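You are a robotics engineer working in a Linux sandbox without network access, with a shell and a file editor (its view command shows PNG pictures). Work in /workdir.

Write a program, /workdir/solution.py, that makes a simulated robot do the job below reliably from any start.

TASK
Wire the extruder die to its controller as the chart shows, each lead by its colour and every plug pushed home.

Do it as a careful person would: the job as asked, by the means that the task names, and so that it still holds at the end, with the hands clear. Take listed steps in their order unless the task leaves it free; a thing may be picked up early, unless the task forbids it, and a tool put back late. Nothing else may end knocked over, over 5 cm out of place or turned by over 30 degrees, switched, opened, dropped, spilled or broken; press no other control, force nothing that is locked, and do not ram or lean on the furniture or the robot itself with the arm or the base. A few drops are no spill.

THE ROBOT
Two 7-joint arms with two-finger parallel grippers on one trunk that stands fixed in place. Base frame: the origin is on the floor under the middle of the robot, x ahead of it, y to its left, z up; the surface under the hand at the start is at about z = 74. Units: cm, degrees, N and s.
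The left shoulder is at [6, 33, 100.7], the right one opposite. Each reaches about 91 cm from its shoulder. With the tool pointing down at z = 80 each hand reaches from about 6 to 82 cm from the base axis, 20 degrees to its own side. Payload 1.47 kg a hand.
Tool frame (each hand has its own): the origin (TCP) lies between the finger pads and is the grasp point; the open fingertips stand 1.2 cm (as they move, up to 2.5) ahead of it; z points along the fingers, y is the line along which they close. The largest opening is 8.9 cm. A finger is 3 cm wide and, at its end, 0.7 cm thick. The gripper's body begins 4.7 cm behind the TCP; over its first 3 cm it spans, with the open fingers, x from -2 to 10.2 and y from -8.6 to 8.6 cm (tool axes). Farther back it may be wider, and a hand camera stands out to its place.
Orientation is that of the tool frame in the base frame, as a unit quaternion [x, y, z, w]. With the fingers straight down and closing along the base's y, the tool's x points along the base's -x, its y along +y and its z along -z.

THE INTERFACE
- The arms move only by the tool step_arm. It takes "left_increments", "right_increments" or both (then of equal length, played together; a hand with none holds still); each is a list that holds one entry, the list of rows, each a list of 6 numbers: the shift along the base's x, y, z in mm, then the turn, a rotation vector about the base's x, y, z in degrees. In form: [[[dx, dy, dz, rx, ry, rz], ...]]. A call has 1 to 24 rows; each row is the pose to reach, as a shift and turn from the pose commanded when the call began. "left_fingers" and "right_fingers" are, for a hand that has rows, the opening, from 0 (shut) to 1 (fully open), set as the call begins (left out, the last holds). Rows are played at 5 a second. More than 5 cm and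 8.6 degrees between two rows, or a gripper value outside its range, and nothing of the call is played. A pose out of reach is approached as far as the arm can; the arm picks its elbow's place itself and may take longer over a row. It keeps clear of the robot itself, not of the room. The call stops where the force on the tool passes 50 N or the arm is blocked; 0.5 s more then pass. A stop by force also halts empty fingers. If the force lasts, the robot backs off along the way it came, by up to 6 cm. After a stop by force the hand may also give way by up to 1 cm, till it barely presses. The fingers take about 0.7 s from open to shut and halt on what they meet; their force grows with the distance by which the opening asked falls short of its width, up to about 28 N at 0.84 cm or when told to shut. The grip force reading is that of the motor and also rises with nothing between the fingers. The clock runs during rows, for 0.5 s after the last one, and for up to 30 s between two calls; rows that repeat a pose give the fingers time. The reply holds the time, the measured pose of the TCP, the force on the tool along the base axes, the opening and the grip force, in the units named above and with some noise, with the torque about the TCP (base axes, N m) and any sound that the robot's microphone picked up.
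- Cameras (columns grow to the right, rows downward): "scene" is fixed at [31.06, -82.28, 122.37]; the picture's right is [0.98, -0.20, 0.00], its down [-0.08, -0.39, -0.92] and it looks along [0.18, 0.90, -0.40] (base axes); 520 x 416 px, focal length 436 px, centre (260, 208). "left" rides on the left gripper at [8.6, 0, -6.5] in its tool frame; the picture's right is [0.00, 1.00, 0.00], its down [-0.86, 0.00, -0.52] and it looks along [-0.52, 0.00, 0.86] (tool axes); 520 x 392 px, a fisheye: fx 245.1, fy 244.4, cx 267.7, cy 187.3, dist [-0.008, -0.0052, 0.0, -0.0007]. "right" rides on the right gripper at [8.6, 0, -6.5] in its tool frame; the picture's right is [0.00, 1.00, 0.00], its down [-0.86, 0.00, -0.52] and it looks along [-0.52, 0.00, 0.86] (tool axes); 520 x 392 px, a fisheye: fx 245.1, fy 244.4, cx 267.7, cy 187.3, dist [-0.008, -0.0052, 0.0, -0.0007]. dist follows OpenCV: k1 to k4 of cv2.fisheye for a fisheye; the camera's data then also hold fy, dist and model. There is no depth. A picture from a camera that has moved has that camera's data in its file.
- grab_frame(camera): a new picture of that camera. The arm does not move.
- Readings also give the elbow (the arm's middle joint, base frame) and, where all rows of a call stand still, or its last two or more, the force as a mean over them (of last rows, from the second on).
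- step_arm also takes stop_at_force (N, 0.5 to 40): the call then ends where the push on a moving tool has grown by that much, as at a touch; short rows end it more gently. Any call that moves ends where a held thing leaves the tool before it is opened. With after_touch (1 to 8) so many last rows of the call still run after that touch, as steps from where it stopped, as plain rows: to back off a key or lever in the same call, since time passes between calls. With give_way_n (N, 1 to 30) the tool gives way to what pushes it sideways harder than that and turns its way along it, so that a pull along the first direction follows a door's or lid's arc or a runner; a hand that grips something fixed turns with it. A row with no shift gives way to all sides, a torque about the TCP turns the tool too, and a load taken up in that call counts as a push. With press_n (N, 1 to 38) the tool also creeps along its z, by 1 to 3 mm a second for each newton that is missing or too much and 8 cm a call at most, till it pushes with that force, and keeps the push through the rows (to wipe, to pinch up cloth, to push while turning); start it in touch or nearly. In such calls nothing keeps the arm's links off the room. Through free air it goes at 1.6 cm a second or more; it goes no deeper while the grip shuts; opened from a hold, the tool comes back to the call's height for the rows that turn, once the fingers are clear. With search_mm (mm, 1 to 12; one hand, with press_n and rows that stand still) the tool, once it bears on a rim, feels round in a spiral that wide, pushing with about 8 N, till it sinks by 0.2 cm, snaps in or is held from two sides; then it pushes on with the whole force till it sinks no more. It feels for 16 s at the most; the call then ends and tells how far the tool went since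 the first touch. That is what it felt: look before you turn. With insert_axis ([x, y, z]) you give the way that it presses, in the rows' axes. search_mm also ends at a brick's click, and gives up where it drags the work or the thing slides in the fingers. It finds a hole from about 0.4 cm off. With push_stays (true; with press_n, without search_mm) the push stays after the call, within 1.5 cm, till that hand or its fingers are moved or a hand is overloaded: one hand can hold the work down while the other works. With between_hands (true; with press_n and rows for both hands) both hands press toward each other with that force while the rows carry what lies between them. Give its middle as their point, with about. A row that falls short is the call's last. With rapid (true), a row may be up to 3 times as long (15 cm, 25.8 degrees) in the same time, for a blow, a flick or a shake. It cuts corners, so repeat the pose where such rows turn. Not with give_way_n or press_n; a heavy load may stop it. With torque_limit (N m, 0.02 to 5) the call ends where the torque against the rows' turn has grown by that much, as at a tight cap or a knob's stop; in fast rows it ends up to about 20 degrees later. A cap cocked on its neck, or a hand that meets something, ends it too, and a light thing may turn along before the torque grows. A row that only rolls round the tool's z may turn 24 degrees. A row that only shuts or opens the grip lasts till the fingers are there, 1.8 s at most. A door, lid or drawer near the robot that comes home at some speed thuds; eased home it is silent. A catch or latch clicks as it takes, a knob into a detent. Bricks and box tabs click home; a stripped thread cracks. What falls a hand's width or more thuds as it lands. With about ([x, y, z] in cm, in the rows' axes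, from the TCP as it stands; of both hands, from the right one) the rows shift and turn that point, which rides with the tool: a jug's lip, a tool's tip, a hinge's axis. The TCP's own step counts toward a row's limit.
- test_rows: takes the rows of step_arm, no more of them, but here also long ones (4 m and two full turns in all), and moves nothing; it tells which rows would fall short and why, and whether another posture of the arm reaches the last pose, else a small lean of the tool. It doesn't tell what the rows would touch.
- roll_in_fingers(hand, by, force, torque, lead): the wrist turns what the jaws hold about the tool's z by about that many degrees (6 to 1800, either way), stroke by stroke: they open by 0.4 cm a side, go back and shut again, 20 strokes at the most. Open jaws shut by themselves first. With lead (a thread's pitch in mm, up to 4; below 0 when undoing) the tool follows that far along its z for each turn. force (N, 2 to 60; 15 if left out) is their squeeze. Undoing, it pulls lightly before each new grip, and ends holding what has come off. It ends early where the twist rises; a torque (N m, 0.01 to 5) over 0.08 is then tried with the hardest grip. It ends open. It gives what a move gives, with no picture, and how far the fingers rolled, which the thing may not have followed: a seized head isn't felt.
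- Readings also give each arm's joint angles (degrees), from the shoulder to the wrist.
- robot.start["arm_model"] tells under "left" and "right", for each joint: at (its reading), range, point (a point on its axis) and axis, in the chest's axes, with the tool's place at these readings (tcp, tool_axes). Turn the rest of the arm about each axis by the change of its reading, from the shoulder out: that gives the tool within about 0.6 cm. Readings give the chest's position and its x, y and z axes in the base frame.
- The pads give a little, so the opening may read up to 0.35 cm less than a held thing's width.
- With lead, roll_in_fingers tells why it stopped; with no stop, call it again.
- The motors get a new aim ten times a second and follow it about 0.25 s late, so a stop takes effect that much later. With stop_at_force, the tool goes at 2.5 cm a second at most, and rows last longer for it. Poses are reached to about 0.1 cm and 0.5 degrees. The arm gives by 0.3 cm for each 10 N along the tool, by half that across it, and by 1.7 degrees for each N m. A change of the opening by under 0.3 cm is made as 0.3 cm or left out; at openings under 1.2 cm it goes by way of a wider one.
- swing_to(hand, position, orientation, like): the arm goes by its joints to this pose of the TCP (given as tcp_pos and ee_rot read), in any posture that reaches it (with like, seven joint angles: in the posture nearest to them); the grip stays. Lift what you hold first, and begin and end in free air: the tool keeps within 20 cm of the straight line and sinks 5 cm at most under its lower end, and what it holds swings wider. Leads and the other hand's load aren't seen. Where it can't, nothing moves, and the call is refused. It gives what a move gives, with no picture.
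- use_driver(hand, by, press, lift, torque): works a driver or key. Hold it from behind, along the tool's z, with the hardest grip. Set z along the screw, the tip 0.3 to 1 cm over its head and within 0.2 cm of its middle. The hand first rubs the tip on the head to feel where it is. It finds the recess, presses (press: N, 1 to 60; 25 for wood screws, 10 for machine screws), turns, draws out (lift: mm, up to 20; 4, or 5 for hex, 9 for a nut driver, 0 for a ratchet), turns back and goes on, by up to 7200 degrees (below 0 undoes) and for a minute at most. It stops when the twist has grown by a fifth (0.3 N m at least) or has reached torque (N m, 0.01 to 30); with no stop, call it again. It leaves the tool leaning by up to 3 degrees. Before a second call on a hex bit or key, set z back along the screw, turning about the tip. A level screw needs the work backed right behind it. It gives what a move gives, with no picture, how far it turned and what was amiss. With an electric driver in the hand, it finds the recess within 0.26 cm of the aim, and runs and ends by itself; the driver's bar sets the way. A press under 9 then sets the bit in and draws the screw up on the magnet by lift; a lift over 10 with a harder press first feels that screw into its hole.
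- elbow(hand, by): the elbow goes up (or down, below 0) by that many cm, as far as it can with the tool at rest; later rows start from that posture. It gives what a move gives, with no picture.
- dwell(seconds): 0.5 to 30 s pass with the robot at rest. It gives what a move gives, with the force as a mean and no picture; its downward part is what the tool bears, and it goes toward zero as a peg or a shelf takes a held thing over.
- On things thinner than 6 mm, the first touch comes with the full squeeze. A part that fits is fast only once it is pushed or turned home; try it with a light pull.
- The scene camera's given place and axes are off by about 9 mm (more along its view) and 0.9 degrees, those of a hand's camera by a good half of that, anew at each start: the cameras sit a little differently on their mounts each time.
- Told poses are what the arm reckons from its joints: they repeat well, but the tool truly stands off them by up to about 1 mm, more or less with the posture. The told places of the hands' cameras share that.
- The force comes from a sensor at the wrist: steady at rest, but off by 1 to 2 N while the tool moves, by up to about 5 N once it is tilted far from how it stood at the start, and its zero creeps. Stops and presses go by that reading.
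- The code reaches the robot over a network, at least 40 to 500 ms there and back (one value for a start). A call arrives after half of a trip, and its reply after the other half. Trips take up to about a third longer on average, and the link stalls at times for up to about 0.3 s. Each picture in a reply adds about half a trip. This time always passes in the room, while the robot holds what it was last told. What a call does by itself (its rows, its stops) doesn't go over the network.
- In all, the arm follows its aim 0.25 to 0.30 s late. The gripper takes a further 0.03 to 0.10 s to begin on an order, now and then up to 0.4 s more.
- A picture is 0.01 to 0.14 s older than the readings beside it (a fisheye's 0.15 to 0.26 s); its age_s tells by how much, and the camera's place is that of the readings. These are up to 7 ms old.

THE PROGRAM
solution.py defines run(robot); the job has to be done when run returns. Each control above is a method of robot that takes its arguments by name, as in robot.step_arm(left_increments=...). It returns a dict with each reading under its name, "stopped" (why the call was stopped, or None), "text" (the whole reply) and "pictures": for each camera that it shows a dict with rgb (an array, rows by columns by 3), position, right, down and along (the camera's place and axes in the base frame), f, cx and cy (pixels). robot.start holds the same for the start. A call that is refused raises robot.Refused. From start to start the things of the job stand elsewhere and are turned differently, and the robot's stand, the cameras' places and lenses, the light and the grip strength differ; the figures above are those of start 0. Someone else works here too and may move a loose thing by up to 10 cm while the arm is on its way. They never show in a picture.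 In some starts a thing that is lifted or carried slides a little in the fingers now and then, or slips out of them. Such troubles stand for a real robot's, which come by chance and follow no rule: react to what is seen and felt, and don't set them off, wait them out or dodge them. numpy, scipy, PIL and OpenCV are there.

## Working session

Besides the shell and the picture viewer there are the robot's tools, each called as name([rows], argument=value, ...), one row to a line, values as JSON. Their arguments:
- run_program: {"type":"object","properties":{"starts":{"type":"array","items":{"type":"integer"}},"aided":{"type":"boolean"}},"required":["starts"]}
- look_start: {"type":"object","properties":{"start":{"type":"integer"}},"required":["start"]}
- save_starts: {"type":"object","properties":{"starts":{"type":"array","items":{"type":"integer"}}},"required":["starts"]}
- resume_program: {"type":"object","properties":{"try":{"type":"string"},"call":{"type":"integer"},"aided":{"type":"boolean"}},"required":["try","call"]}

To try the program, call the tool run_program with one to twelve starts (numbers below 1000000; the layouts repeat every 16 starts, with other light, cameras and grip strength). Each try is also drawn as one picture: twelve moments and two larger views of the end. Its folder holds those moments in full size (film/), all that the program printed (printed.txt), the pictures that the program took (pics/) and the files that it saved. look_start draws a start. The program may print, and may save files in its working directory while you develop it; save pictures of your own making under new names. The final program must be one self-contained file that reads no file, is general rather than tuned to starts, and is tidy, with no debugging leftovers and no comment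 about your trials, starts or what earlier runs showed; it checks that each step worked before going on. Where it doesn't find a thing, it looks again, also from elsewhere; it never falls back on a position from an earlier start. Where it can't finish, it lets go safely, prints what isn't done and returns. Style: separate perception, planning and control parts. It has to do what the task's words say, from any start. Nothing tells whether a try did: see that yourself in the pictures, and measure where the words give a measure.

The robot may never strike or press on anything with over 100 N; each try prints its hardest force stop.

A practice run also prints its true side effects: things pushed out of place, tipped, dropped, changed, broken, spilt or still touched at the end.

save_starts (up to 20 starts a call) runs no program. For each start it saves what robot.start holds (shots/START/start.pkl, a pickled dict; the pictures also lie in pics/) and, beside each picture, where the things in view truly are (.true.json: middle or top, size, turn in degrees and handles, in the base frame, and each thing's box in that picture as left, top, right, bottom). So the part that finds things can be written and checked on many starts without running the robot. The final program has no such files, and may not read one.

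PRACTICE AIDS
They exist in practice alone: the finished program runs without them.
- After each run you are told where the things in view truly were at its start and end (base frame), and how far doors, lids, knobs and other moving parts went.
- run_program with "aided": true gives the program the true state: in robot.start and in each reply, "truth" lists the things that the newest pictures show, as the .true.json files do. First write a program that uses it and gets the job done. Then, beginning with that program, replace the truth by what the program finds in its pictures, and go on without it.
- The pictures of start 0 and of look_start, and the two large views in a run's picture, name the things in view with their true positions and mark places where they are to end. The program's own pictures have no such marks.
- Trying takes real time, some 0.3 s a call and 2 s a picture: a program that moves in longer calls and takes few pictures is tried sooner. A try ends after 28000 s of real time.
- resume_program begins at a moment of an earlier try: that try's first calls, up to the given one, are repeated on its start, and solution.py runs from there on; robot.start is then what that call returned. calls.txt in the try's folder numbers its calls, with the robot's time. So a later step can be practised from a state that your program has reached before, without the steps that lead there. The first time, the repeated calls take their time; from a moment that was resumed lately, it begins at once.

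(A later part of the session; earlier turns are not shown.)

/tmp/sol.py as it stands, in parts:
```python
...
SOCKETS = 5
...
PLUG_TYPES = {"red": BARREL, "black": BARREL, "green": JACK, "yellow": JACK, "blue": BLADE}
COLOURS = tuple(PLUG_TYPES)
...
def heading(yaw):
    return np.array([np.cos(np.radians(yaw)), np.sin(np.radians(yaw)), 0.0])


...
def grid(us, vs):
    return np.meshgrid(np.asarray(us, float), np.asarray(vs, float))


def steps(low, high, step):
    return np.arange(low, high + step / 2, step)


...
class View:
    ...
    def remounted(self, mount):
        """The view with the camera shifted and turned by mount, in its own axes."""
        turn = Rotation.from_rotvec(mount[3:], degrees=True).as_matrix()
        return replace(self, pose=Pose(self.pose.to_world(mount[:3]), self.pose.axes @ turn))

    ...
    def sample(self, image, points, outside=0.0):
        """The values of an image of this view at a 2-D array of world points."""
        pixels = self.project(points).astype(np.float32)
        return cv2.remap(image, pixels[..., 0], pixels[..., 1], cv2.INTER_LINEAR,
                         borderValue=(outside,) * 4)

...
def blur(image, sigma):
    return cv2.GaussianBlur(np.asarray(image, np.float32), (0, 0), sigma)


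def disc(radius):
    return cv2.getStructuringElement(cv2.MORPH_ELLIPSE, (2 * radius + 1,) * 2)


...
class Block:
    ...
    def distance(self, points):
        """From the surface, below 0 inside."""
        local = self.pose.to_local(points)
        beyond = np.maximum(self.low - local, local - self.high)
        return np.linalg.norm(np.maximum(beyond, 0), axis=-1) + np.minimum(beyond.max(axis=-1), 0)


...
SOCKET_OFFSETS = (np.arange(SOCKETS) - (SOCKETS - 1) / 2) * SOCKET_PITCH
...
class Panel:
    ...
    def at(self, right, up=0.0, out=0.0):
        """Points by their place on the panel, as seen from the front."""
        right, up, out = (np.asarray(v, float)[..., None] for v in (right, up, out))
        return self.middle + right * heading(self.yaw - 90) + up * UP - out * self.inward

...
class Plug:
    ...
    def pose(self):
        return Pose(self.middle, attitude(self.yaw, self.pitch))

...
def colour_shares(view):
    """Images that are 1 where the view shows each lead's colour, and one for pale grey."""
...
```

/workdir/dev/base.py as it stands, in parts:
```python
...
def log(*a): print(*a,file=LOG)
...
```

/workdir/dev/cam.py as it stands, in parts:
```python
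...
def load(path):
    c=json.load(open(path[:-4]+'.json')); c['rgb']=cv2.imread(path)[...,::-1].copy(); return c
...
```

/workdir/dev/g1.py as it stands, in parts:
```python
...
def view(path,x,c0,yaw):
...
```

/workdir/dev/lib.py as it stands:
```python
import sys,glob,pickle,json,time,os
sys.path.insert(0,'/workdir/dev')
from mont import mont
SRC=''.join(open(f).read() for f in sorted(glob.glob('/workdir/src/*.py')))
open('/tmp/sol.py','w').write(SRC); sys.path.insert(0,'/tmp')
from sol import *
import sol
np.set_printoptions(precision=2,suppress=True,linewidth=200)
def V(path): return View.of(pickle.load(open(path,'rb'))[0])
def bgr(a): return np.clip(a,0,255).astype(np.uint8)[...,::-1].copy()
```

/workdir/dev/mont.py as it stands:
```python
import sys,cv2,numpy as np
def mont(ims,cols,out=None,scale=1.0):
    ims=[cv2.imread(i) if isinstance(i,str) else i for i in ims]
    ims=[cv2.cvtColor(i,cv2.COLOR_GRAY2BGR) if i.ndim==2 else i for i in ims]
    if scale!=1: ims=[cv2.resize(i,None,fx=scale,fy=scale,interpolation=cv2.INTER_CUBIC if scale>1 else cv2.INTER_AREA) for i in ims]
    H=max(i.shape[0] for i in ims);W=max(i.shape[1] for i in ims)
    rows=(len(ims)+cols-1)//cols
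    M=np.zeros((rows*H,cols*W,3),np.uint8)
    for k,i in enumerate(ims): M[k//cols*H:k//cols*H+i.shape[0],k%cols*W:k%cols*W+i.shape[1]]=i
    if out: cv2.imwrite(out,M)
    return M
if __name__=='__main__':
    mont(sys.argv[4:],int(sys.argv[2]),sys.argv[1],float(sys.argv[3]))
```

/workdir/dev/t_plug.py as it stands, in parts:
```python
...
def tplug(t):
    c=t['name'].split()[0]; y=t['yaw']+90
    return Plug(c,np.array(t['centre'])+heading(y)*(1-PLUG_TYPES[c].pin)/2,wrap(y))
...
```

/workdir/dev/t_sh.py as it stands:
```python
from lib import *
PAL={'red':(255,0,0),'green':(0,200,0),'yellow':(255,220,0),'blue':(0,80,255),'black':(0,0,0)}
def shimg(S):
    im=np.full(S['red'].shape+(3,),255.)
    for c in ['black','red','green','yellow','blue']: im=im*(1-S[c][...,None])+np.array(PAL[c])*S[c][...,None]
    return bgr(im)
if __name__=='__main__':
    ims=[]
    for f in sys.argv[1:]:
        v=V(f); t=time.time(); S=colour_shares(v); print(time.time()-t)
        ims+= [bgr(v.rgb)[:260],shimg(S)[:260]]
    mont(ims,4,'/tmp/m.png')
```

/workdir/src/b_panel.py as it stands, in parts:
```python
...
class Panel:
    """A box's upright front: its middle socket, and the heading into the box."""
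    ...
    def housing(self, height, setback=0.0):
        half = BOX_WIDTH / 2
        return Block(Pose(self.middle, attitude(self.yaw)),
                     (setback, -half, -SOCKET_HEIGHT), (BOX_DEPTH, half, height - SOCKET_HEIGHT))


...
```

View /tmp/m.png

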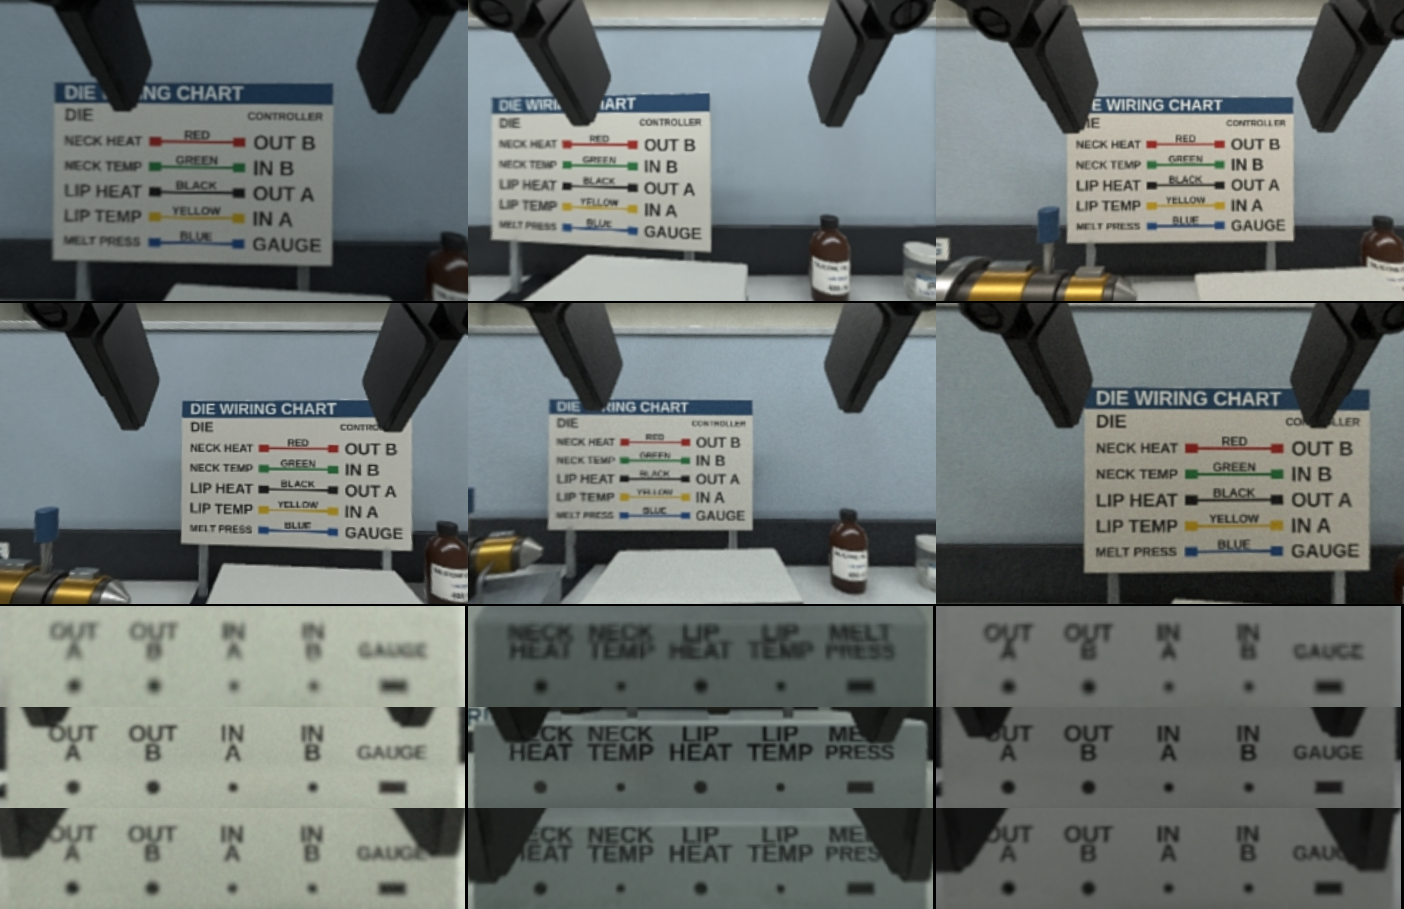

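```bash
cd /workdir && cat > src/d_chart.py <<'EOF'
# ----------------------------------------------------------------------------
# Perception: the chart and the sockets' labels
# ----------------------------------------------------------------------------
def lettering(grey):
    """The ink of one line of print, cropped and brought to one height, or None if it is blank."""
    paper = cv2.morphologyEx(blur(grey, 1.5), cv2.MORPH_CLOSE, np.ones((1, 31)))
    ink = np.clip(1 - blur(grey, 0.7) / (paper + 1.0), 0, 1)
    if np.percentile(ink, 97) < 0.15:
        return None
    strokes = ink > 0.5 * np.percentile(ink, 97)
    in_rows = strokes.sum(axis=1)
    runs, _ = ndimage.label(in_rows > 0.2 * in_rows.max())
    rows = runs == np.bincount(runs)[1:].argmax() + 1
    columns = np.flatnonzero(strokes[rows].sum(axis=0) > 1)
    if rows.sum() < 6 or len(columns) < 6:
        return None
    ink = ink[rows, columns[0]:columns[-1] + 1]
    return cv2.resize(ink / np.percentile(ink, 97), (round(24 * ink.shape[1] / ink.shape[0]), 24))


def read_labels(view, panel):
    """For each socket, the words printed over it, as pictures."""
    labels = []
    for offset in SOCKET_OFFSETS:
        lines = [grid(offset + steps(-1.96, 1.96, 0.04), steps(top, top - 1.12, -0.04)) for top in (3.32, 2.24)]
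        words = [lettering(view.sample(view.grey, panel.at(*line))) for line in lines]
        labels.append([word for word in words if word is not None])
    return labels


def lead_icons(share, pale):
    """The two ends of each drawn lead: two blocks side by side on paper, joined by a line."""
    thick = blur(share, 2.5)
    alone = cv2.blur(pale.astype(np.float32), (21, 21)) > 0.55
    ends = np.argwhere((thick == cv2.dilate(thick, disc(6))) & (thick > 0.5) & alone)[:, ::-1]
    line = cv2.dilate(1 - pale, np.ones((5, 1)))
    icons = []
    for left, right in itertools.permutations(ends[:120].astype(float), 2):
        length, rise = right - left
        if 35 < length < 160 and abs(rise) < 0.2 * length:
            along = np.linspace(left, right, 30)
            if line[tuple(along.round().astype(int).T[::-1])].mean() > 0.9 and \
                    pale[tuple((along + [0, 0.1 * length]).clip(0, len(pale) - 1).astype(int).T[::-1])].mean() > 0.8:
                icons.append(np.array([left, right]))
    return icons


def read_chart(view):
    """For each colour, the pictures of its die and its controller label; None if not legible."""
    right, down = grid(steps(-42, 42, 0.14), steps(-24, 60, 0.14))
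    wall = view.pose.at + np.stack([np.full_like(right, 40.0), -right, -down], axis=-1)
    shares, pale = colour_shares(view)
    grey = view.sample(view.grey, wall)
    paper = blur(cv2.morphologyEx(grey, cv2.MORPH_CLOSE, np.ones((17, 17))), 3.0)
    pale = view.sample(pale, wall) & (grey > 0.8 * paper)
    icons = {colour: lead_icons(view.sample(share, wall), pale) for colour, share in shares.items()}
    if not all(icons.values()):
        return None
    columns = [{colour: min(others, key=lambda icon: np.abs(icon - first)[:, 0].sum())
                for colour, others in icons.items()} for first in icons["red"]]
    rows = min(columns, key=lambda column: np.ptp(list(column.values()), axis=0)[:, 0].sum())
    order = sorted(rows, key=lambda colour: rows[colour][0, 1])
    ideal = np.array([[(end, row) for end in (0, 1)] for row in range(len(order))], float).reshape(-1, 1, 2)
    seen = np.array([rows[colour] for colour in order]).reshape(-1, 1, 2)
    warp, _ = cv2.findHomography(ideal, seen)
    if warp is None or np.abs(cv2.perspectiveTransform(ideal, warp) - seen).max() > 4.0:
        return None
    chart = {}
    for row, colour in enumerate(order):
        strips = [np.stack(grid(steps(*span, 0.007), row + steps(-0.42, 0.42, 0.024)), axis=-1)
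                  for span in ((-1.14, -0.11), (1.11, 2.03))]
        pixels = [cv2.perspectiveTransform(strip, warp).astype(np.float32) for strip in strips]
        chart[colour] = [lettering(cv2.remap(grey, at, None, cv2.INTER_CUBIC)) for at in pixels]
    return chart if all(line is not None for lines in chart.values() for line in lines) else None


def wording_match(words, line):
    """How alike the words, set in one line, and a line of print look, up to 1."""
    def standard(ink):
        ink = blur(cv2.resize(ink, (160, 24), interpolation=cv2.INTER_AREA), 1.5)
        return (ink - ink.mean()) / (ink.std() + 1e-6)

    if not words:
        return 0.0
    settings = [np.hstack([np.pad(word, ((0, 0), (0, space))) for word in words])[:, :-space]
                for space in range(4, 22, 2)]
    return max((standard(setting) * standard(line)).mean() for setting in settings)


def match_sockets(lines, labels, hole_areas):
    """Which socket each colour's label names, and by how much that beats the next best choice."""
    merit = np.array([[wording_match(words, lines[colour])
                       - max(0.0, abs(np.log(area / PLUG_TYPES[colour].hole)) - 0.35)
                       for words, area in zip(labels, hole_areas)] for colour in COLOURS])
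    ranked = sorted(((merit[range(SOCKETS), order].sum(), order)
                     for order in itertools.permutations(range(SOCKETS))), reverse=True)
    return dict(zip(COLOURS, ranked[0][1])), ranked[0][0] - ranked[1][0]
EOF
cd dev && cat > t_ch.py <<'EOF'
from lib import *
ref=pickle.load(open('ba1.pkl','rb'))
AREA={'right':[.3,.3,.16,.16,.7],'left':[.28,.13,.28,.13,.68]}
GOOD={'left':dict(red=0,green=1,black=2,yellow=3,blue=4),'right':dict(black=0,red=1,yellow=2,green=3,blue=4)}
labs=[(h,read_labels(V(f'../{run}/{h}{k}.pkl').remounted(x[:6]),Panel(x[6:9],x[9]))) for (run,h),x in ref.items() for k in (12,)]
def strip(ws):
    im=np.hstack([np.pad(w,((2,2),(0,10))) for w in ws]) if ws else np.zeros((28,10))
    return (255-np.clip(im*220,0,255)).astype(np.uint8)
ims=[strip(w) for h,l in labs for w in l]
for d in sorted(glob.glob('../runs/008_start*')):
    t=time.time(); c=read_chart(V(d+'/ch.pkl')); t=time.time()-t
    if c is None: print(d[-2:],None); continue
    o=[]
    for h,l in labs:
        lines={k:v[h=='right'] for k,v in c.items()}
        m,marg=match_sockets(lines,l,AREA[h]); m2,marg2=match_sockets(lines,l,[.3]*5)
        o.append('%s%.2f'%('' if m==GOOD[h] else 'BAD',marg)+('' if m2==GOOD[h] else '*'))
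    print(d[-2:],'%.1fs'%t,*o)
    if len(ims)<70: ims+=[strip([c[k][s]]) for s in (0,1) for k in COLOURS]
mont(ims,5,'/tmp/m.png')
EOF
python3 t_ch.py
```

```text
17 None
18 0.2s 0.24 1.03 BAD0.12* 0.78* BAD0.19* 0.88
19 None
20 0.2s 0.13 1.11 0.03 0.55* BAD0.02* 1.19
21 0.2s 0.17 1.03 BAD0.03* 0.54* BAD0.10* 1.00
22 None
23 0.2s 0.15 1.06 0.00 0.45* BAD0.06* 1.08
24 None
25 None
26 0.2s 0.18 1.01 BAD0.03* 0.63* BAD0.14* 1.14
29 0.2s 0.21 1.00 BAD0.06* 0.62* BAD0.11* 1.08
48 None
```

View /tmp/m.png

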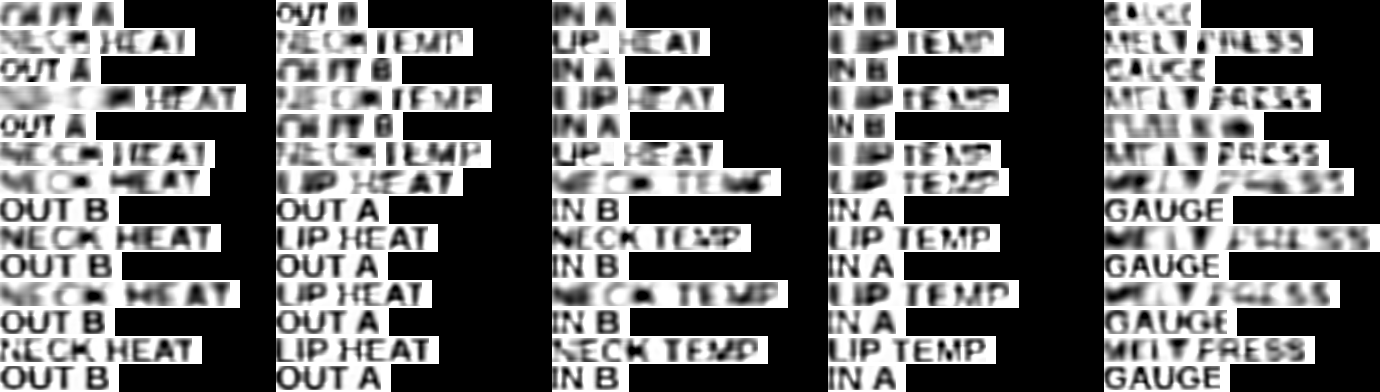

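```bash
cd /workdir && python3 - <<'EOF'
p='/workdir/src/d_chart.py'
s=open(p).read()
a=s.index('def lettering'); b=s.index('def lead_icons')
s=s[:a]+'''def ink_of(grey):
    paper = ndimage.median_filter(np.percentile(blur(grey, 1.0), 88, axis=0), 15)
    return np.clip(1 - grey / (paper + 1.0), 0, 1).astype(np.float32)


def lettering(ink):
    """One line of print, cropped and brought to one height, or None if it is blank."""
    smooth = blur(ink, 1.0)
    full = np.percentile(smooth, 97)
    in_rows = smooth.mean(axis=1)
    runs, _ = ndimage.label(in_rows >= 0.45 * in_rows.max() + 0.55 * in_rows.min())
    rows = runs == np.bincount(runs)[1:].argmax() + 1
    columns = np.flatnonzero((smooth[rows] > 0.55 * full).sum(axis=0) > 1)
    if full < 0.15 or rows.sum() < 10 or len(columns) < 6:
        return None
    ink = ink[rows, columns[0]:columns[-1] + 1]
    return cv2.resize(ink / full, (round(24 * ink.shape[1] / ink.shape[0]), 24))


def read_labels(view, panel):
    """For each socket, the one or two words printed over it, as pictures."""
    labels = []
    for offset in SOCKET_OFFSETS:
        right, up = grid(offset + steps(-1.96, 1.96, 0.04), steps(3.36, 0.6, -0.04))
        ink = ink_of(view.sample(view.grey, panel.at(right, up)))
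        words = [lettering(ink[(up[:, 0] > low) & (up[:, 0] < low + 1.15)]) for low in (2.22, 1.1)]
        labels.append([word for word in words if word is not None])
    return labels


'''+s[b:]
s=s.replace("lettering(cv2.remap(grey, at, None, cv2.INTER_CUBIC))","lettering(ink_of(cv2.remap(grey, at, None, cv2.INTER_CUBIC)))")
open(p,'w').write(s)
EOF
cd dev && python3 t_ch.py; cp /tmp/m.png /tmp/m1.png; cat > t_dbg.py <<'EOF'
from lib import *
from t_sh import shimg
ims=[]
for s in (17,19,22,24,25,48):
    view=V(f'../runs/008_start{s}/ch.pkl')
    right, down = grid(steps(-42, 42, 0.14), steps(-24, 60, 0.14))
    wall = view.pose.at + np.stack([np.full_like(right, 40.0), -right, -down], axis=-1)
    shares, pale = colour_shares(view)
    grey = view.sample(view.grey, wall)
    paper = blur(cv2.morphologyEx(grey, cv2.MORPH_CLOSE, np.ones((17, 17))), 3.0)
    pale = view.sample(pale, wall) & (grey > 0.8 * paper)
    S={c:view.sample(x,wall) for c,x in shares.items()}
    icons = {c: lead_icons(x, pale) for c,x in S.items()}
    print(s,{c:len(i) for c,i in icons.items()})
    im=shimg(S); im[(pale==0)&(im.min(2)>200)]=(200,150,200)
    ims.append(im[150:430,100:520])
mont(ims+[cv2.resize(cv2.imread('/tmp/m1.png')[:280,:840],None,fx=.5,fy=.5),cv2.resize(cv2.imread('/tmp/m1.png')[:280,840:],None,fx=.5,fy=.5)],3,'/tmp/m.png')
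EOF
python3 t_dbg.py
```

```text
17 None
18 0.2s 0.14 1.19 BAD0.01* 1.19 0.01 0.79
19 None
20 0.3s 0.14 1.24 0.04 1.27 0.04 0.79
21 0.2s 0.15 1.25 BAD0.02* 1.26 BAD0.01* 0.87
22 None
23 0.2s 0.16 1.28 BAD0.00* 1.16 0.00 0.86
24 None
25 None
26 0.2s 0.18 1.25 BAD0.05* 1.16 BAD0.02* 1.01
29 0.2s 0.13 1.33 BAD0.01* 1.25 0.00 0.74
48 None
17 {'red': 1, 'green': 1, 'yellow': 0, 'blue': 1, 'black': 1}
19 {'red': 1, 'green': 1, 'yellow': 0, 'blue': 1, 'black': 1}
22 {'red': 0, 'green': 1, 'yellow': 0, 'blue': 1, 'black': 0}
24 {'red': 1, 'green': 1, 'yellow': 0, 'blue': 1, 'black': 1}
25 {'red': 0, 'green': 1, 'yellow': 0, 'blue': 1, 'black': 1}
48 {'red': 1, 'green': 1, 'yellow': 0, 'blue': 1, 'black': 1}
```

View /tmp/m.png

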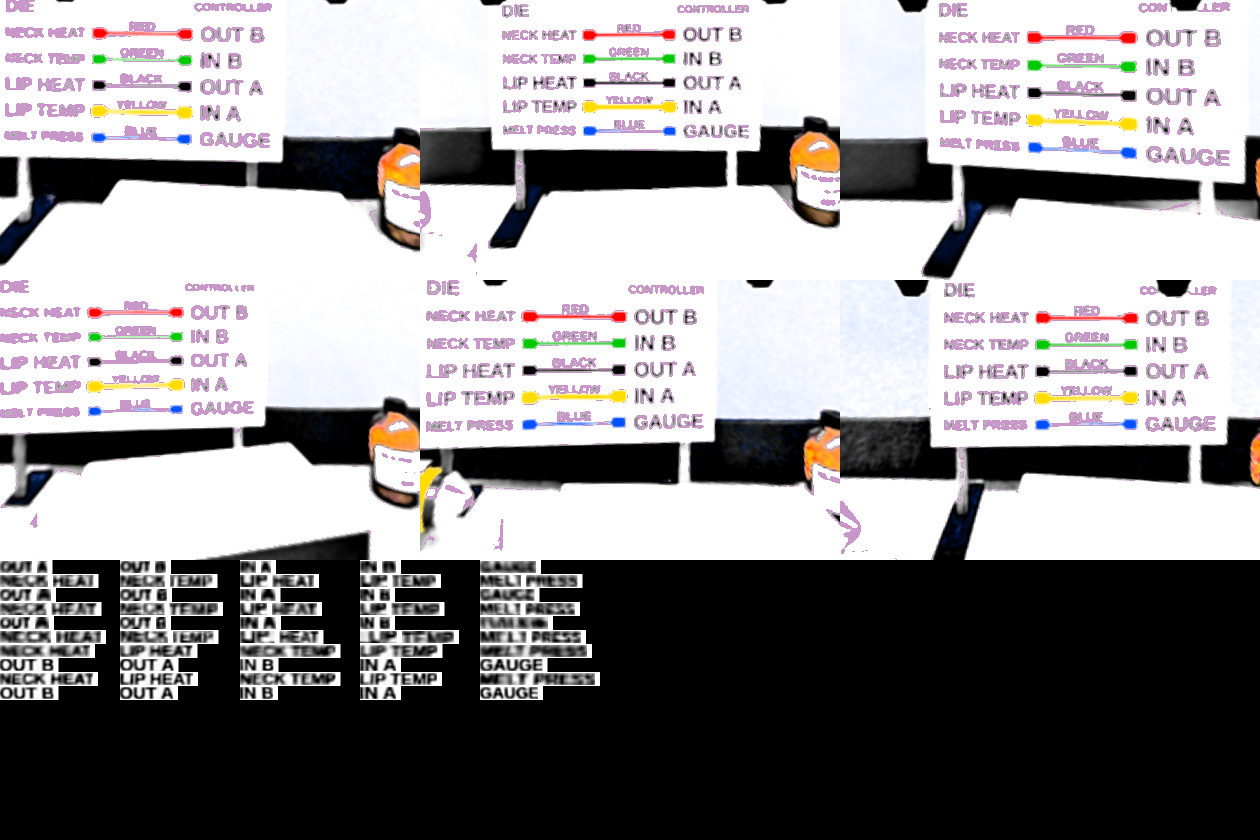

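```bash
cd /workdir && python3 - <<'EOF'
p='/workdir/src/d_chart.py'
s=open(p).read()
s=s.replace("(21, 21)) > 0.55","(41, 41)) > 0.5")
a=s.index('def wording_match'); b=s.index('def match_sockets')
s=s[:a]+'''def word_match(first, second):
    """How alike two pictures of a word look, up to 1."""
    def standard(ink):
        columns = np.flatnonzero(blur(ink, 1.0).max(axis=0) >= 0.6 * min(1.0, blur(ink, 1.0).max()))
        ink = ink[:, columns[0]:columns[-1] + 1]
        scaled = blur(cv2.resize(ink, (width, 24)), 1.5)
        return (scaled - scaled.mean()) / (scaled.std() + 1e-6), ink.shape[1]

    width = first.shape[1]
    (first, first_width), (second, second_width) = standard(first), standard(second)
    return (first * second).mean() - max(0.0, abs(np.log(first_width / second_width)) - 0.3)


def wording_match(words, line):
    """How well a label of one or two words agrees with a line of print."""
    if len(words) < 2:
        return word_match(words[0], line) if words else 0.0
    density = blur(line.mean(axis=0)[None], 2.5)[0]
    spaces = [x for x in range(10, len(density) - 10)
              if density[x] == density[x - 4:x + 5].min() and density[x] < 0.8 * density.mean()]
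    return max(((word_match(words[0], line[:, :x]) + word_match(words[1], line[:, x:])) / 2 for x in spaces),
               default=0.0)


'''+s[b:]
open(p,'w').write(s)
EOF
cd dev && python3 t_ch.py
```

```text
17 0.2s 0.23 1.22 0.18 1.17 0.30 0.65
18 0.2s 0.25 1.03 0.19 1.04 0.31 0.39
19 0.2s 0.23 0.96 0.18 1.07 0.32 0.46
20 0.2s 0.24 1.12 0.25 1.15 0.35 0.59
21 0.2s 0.25 1.12 0.22 1.13 0.30 0.65
22 0.2s 0.25 1.13 0.16 1.16 0.20 0.48
23 0.2s 0.25 0.98 0.21 1.13 0.35 0.28
24 0.2s 0.31 1.09 0.14 1.15 0.29 0.54
25 0.2s 0.22 0.95 0.18 0.96 0.31 0.40
26 0.2s 0.26 1.18 0.19 1.18 0.28 0.85
29 0.2s 0.19 1.09 0.19 1.14 0.29 0.60
48 0.2s 0.23 1.00 0.18 1.05 0.29 0.27
```

```bash
cd /workdir
cd dev && cat > t_lay.py <<'EOF'
from lib import *
from t_plug import tplug
names=set()
for i in range(16):
    T={}
    for f in glob.glob(f'../shots/{i}/pics/*.true.json'):
        for t in json.load(open(f))['things']: T[t['name'],tuple(t['centre'])]=t
    T=list(T.values()); names|={t['name'] for t in T}
    N={t['name']:t for t in T}
    if i==0: print([ (t['name'],t.get('size'),t['centre']) for t in T if 'plug' not in t['name'] and 'lead' not in t['name']])
    B=[Panel(np.r_[(np.array(N[n]['centre'])-6.5*heading(N[n]['yaw']+90))[:2],78.9],N[n]['yaw']+90) for n in ('extruder die','heater controller') if n in N]
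    P=[tplug(t) for t in T if 'plug' in t['name']]
    d=sorted((round(float(b.housing(14).distance(p.middle)),1),p.colour,k) for p in P for k,b in enumerate(B))
    fx=np.mean([b.middle[0] for b in B]); 
    print(i,len(P),[(b.middle[:2].round(0).tolist(),round(b.yaw)) for b in B],d[:2],'x rel',np.round([min(p.middle[0] for p in P)-fx,max(p.middle[0] for p in P)-fx]),'y',np.round([min(p.middle[1] for p in P),max(p.middle[1] for p in P)]))
print(names)
EOF
python3 t_lay.py; cd ..; python3 dev/mont.py /tmp/m.png 2 1.6 runs/003_start0/left3.png runs/003_start0/left5.png
```

```text
[('heater controller', [23.0, 13.0, 14.4], [62.8, -11.9, 81.2])]
0 10 [([56.0, -11.0], -6)] [(4.2, 'green', 0), (13.5, 'black', 0)] x rel [-29.  -5.] y [-31.  38.]
1 10 [([54.0, 23.0], 4)] [(6.0, 'black', 0), (7.0, 'green', 0)] x rel [-29.   1.] y [-24.  39.]
2 10 [] [] x rel [nan nan] y [-13.  52.]
3 10 [([59.0, -7.0], 3)] [(5.7, 'black', 0), (7.4, 'green', 0)] x rel [-30.  -4.] y [-28.  39.]
4 10 [([64.0, 14.0], 0)] [(8.4, 'green', 0), (10.3, 'black', 0)] x rel [-30.  -5.] y [-32.  32.]
5 10 [([61.0, -12.0], -2)] [(9.6, 'blue', 0), (11.3, 'black', 0)] x rel [-30.  -6.] y [-32.  27.]
6 10 [([54.0, 23.0], 5)] [(3.1, 'black', 0), (4.7, 'green', 0)] x rel [-25.  -3.] y [-32.  38.]
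7 10 [([65.0, 22.0], -5)] [(4.5, 'black', 0), (8.9, 'green', 0)] x rel [-27.  -4.] y [-33.  33.]
8 10 [] [] x rel [nan nan] y [-25.  44.]
9 10 [([56.0, -9.0], 0)] [(3.3, 'red', 0), (5.5, 'black', 0)] x rel [-29.  -2.] y [-18.  46.]
10 10 [] [] x rel [nan nan] y [-21.  49.]
11 10 [([59.0, -15.0], 2)] [(5.7, 'black', 0), (6.3, 'blue', 0)] x rel [-23.  -0.] y [-34.  38.]
12 10 [([54.0, 28.0], -2)] [(3.9, 'black', 0), (7.4, 'green', 0)] x rel [-29.  -2.] y [-17.  52.]
13 10 [] [] x rel [nan nan] y [-25.  46.]
14 10 [] [] x rel [nan nan] y [-38.  23.]
15 10 [([58.0, 18.0], -9)] [(10.4, 'black', 0), (12.4, 'green', 0)] x rel [-29.  -3.] y [-31.  41.]
{'heater controller', 'green plug', 'blue plug', 'extruder die', 'black lead', 'yellow lead', 'yellow plug', 'green lead', 'red lead', 'red plug', 'blue lead', 'black plug'}
numpy/_core/fromnumeric.py:3860: RuntimeWarning: Mean of empty slice.
  return _methods._mean(a, axis=axis, dtype=dtype,
numpy/_core/_methods.py:144: RuntimeWarning: invalid value encountered in scalar divide
  ret = ret.dtype.type(ret / rcount)
```

View /tmp/m.png

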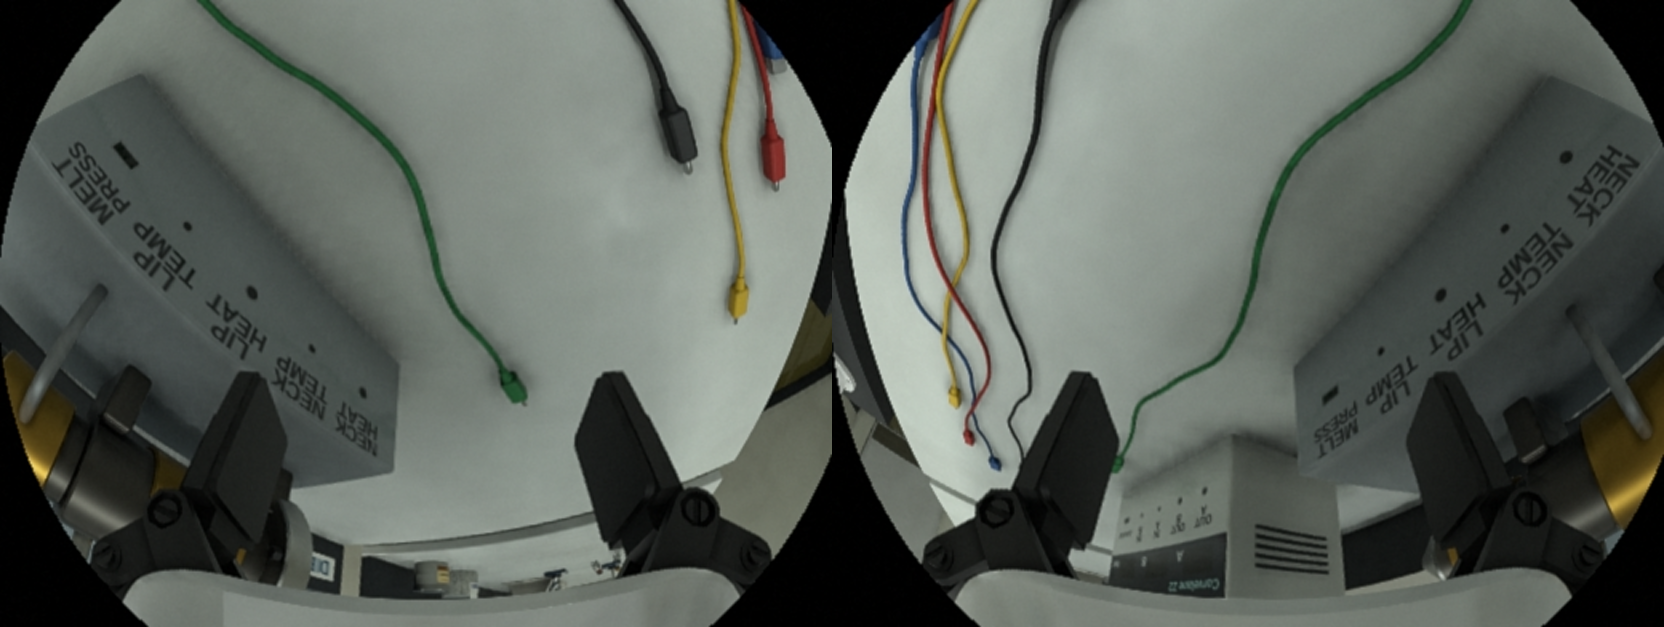

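```bash
cd /workdir && python3 -c "
import pickle
d=pickle.load(open('shots/0/start.pkl','rb'))
print(d.keys())
for h in ('left','right'):
    m=d['arm_model'][h]; print(type(m), m.keys() if isinstance(m,dict) else '')
    J=m['joints'] if 'joints' in m else m
    print([(j['at'],j['range']) for j in J])
for k in (0,2,4):
  p,R=pickle.load(open(f'runs/003_start0/left{k}.pkl','rb')); print(R['left_joint angles'])
"; grep -h -i -E "snap|sank|pop" runs/00[567]_start0/log.txt runs/00[567]_start0/printed.txt 2>/dev/null | cut -c1-330 | sed -n '1p;4p;8p;12p;20p'
```

```text
dict_keys(['stopped', 'text', 'clock', 'left_tcp_pos', 'left_ee_rot', 'left_contact_force', 'left_moment', 'left_finger_gap', 'left_finger_force', 'left_joint angles', 'left_elbow', 'right_tcp_pos', 'right_ee_rot', 'right_contact_force', 'right_moment', 'right_finger_gap', 'right_finger_force', 'right_joint angles', 'right_elbow', 'chest position', 'chest axes', 'pictures', 'arm_model'])
<class 'dict'> dict_keys(['at', 'range', 'point', 'axis', 'slides', 'tcp', 'tool_axes'])
push r [54.6  -3.14 81.18] tilt 13.6 F [-12.4, -1.8, 2.6] M [-0.07, 0.15, -0.1] gap 1.27 27.8 None t 27.9 ['heard: snap']
search l [52.32 24.81 81.38] tilt 10.5 F [-2.1, -0.3, -0.1] M [-0.01, -0.08, 0.03] gap 1.32 28.2 stopped in row 3 (left hand): it sank and bears again, or is held from two sides; the commanded pose is now the measured one t 18.6 ['the left tool went since the first touch: [1.08, 0.1, 0.16]', 'heard: snap', 'stopped in row 3 (lef
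search l [52.32 24.75 81.33] tilt 10.7 F [-1.5, 0.3, -0.2] M [-0.01, -0.05, -0.02] gap 1.27 27.7 stopped in row 3 (left hand): it sank and bears again, or is held from two sides; the commanded pose is now the measured one t 45.7 ['the left tool went since the first touch: [1.49, 0.08, 0.49]', 'heard: snap', 'stopped in row 3 (le
out r [52.08 -2.8  81.33] tilt 10.2 F [0.2, -0.4, -0.2] M [0.05, 0.03, 0.02] gap 1.27 28.3 None t 91.2 ['heard: pop']
search r [ 53.17 -19.06  81.4 ] tilt 8.8 F [-1.6, -0.1, -0.9] M [0.02, 0.0, 0.01] gap 1.59 28.3 stopped in row 3 (right hand): it sank and bears again, or is held from two sides; the commanded pose is now the measured one t 168.7 ['the right tool went since the first touch: [1.09, 0.12, 0.36]', 'heard: snap', 'stopped in row 3 (Traceback (most recent call last):
  File "<string>", line 8, in <module>
    print([(j['at'],j['range']) for j in J])
            ~^^^^^^
TypeError: string indices must be integers, not 'str'
```

```bash
cd /workdir && python3 -c "
import pickle
d=pickle.load(open('shots/0/start.pkl','rb'))
for h in ('left','right'):
    m=d['arm_model'][h]; print(m['at'],m['range'])
    for k in (0,2,4):
      p,R=pickle.load(open(f'runs/003_start0/{h}{k}.pkl','rb')); print(R[h+'_joint angles'])
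"
```

```text
[69.07, -32.14, -28.27, 118.6, -14.63, 90.37, -135.51] [[-175.0, 175.0], [-116.0, 118.0], [-175.0, 175.0], [-3.0, 181.0], [-175.0, 175.0], [-95.0, 178.0], [-175.0, 175.0]]
[66.6, -12.1, -48.7, 147.2, -29.7, 30.0, -133.1]
[71.8, -0.4, -50.9, 138.7, -22.7, 36.5, -101.3]
[91.8, -17.0, -78.8, 145.0, -27.6, 26.4, -175.1]
[72.78, -23.88, -41.41, 116.81, -15.62, 81.95, -143.75] [[-175.0, 175.0], [-116.0, 118.0], [-175.0, 175.0], [-3.0, 181.0], [-175.0, 175.0], [-95.0, 178.0], [-175.0, 175.0]]
[71.7, 2.2, -40.7, 136.4, -15.6, 30.8, -130.5]
[-53.5, 30.7, 81.9, 132.6, -52.2, 37.5, -145.0]
[-25.6, 18.8, 60.8, 124.3, -41.9, 49.9, -77.3]
```

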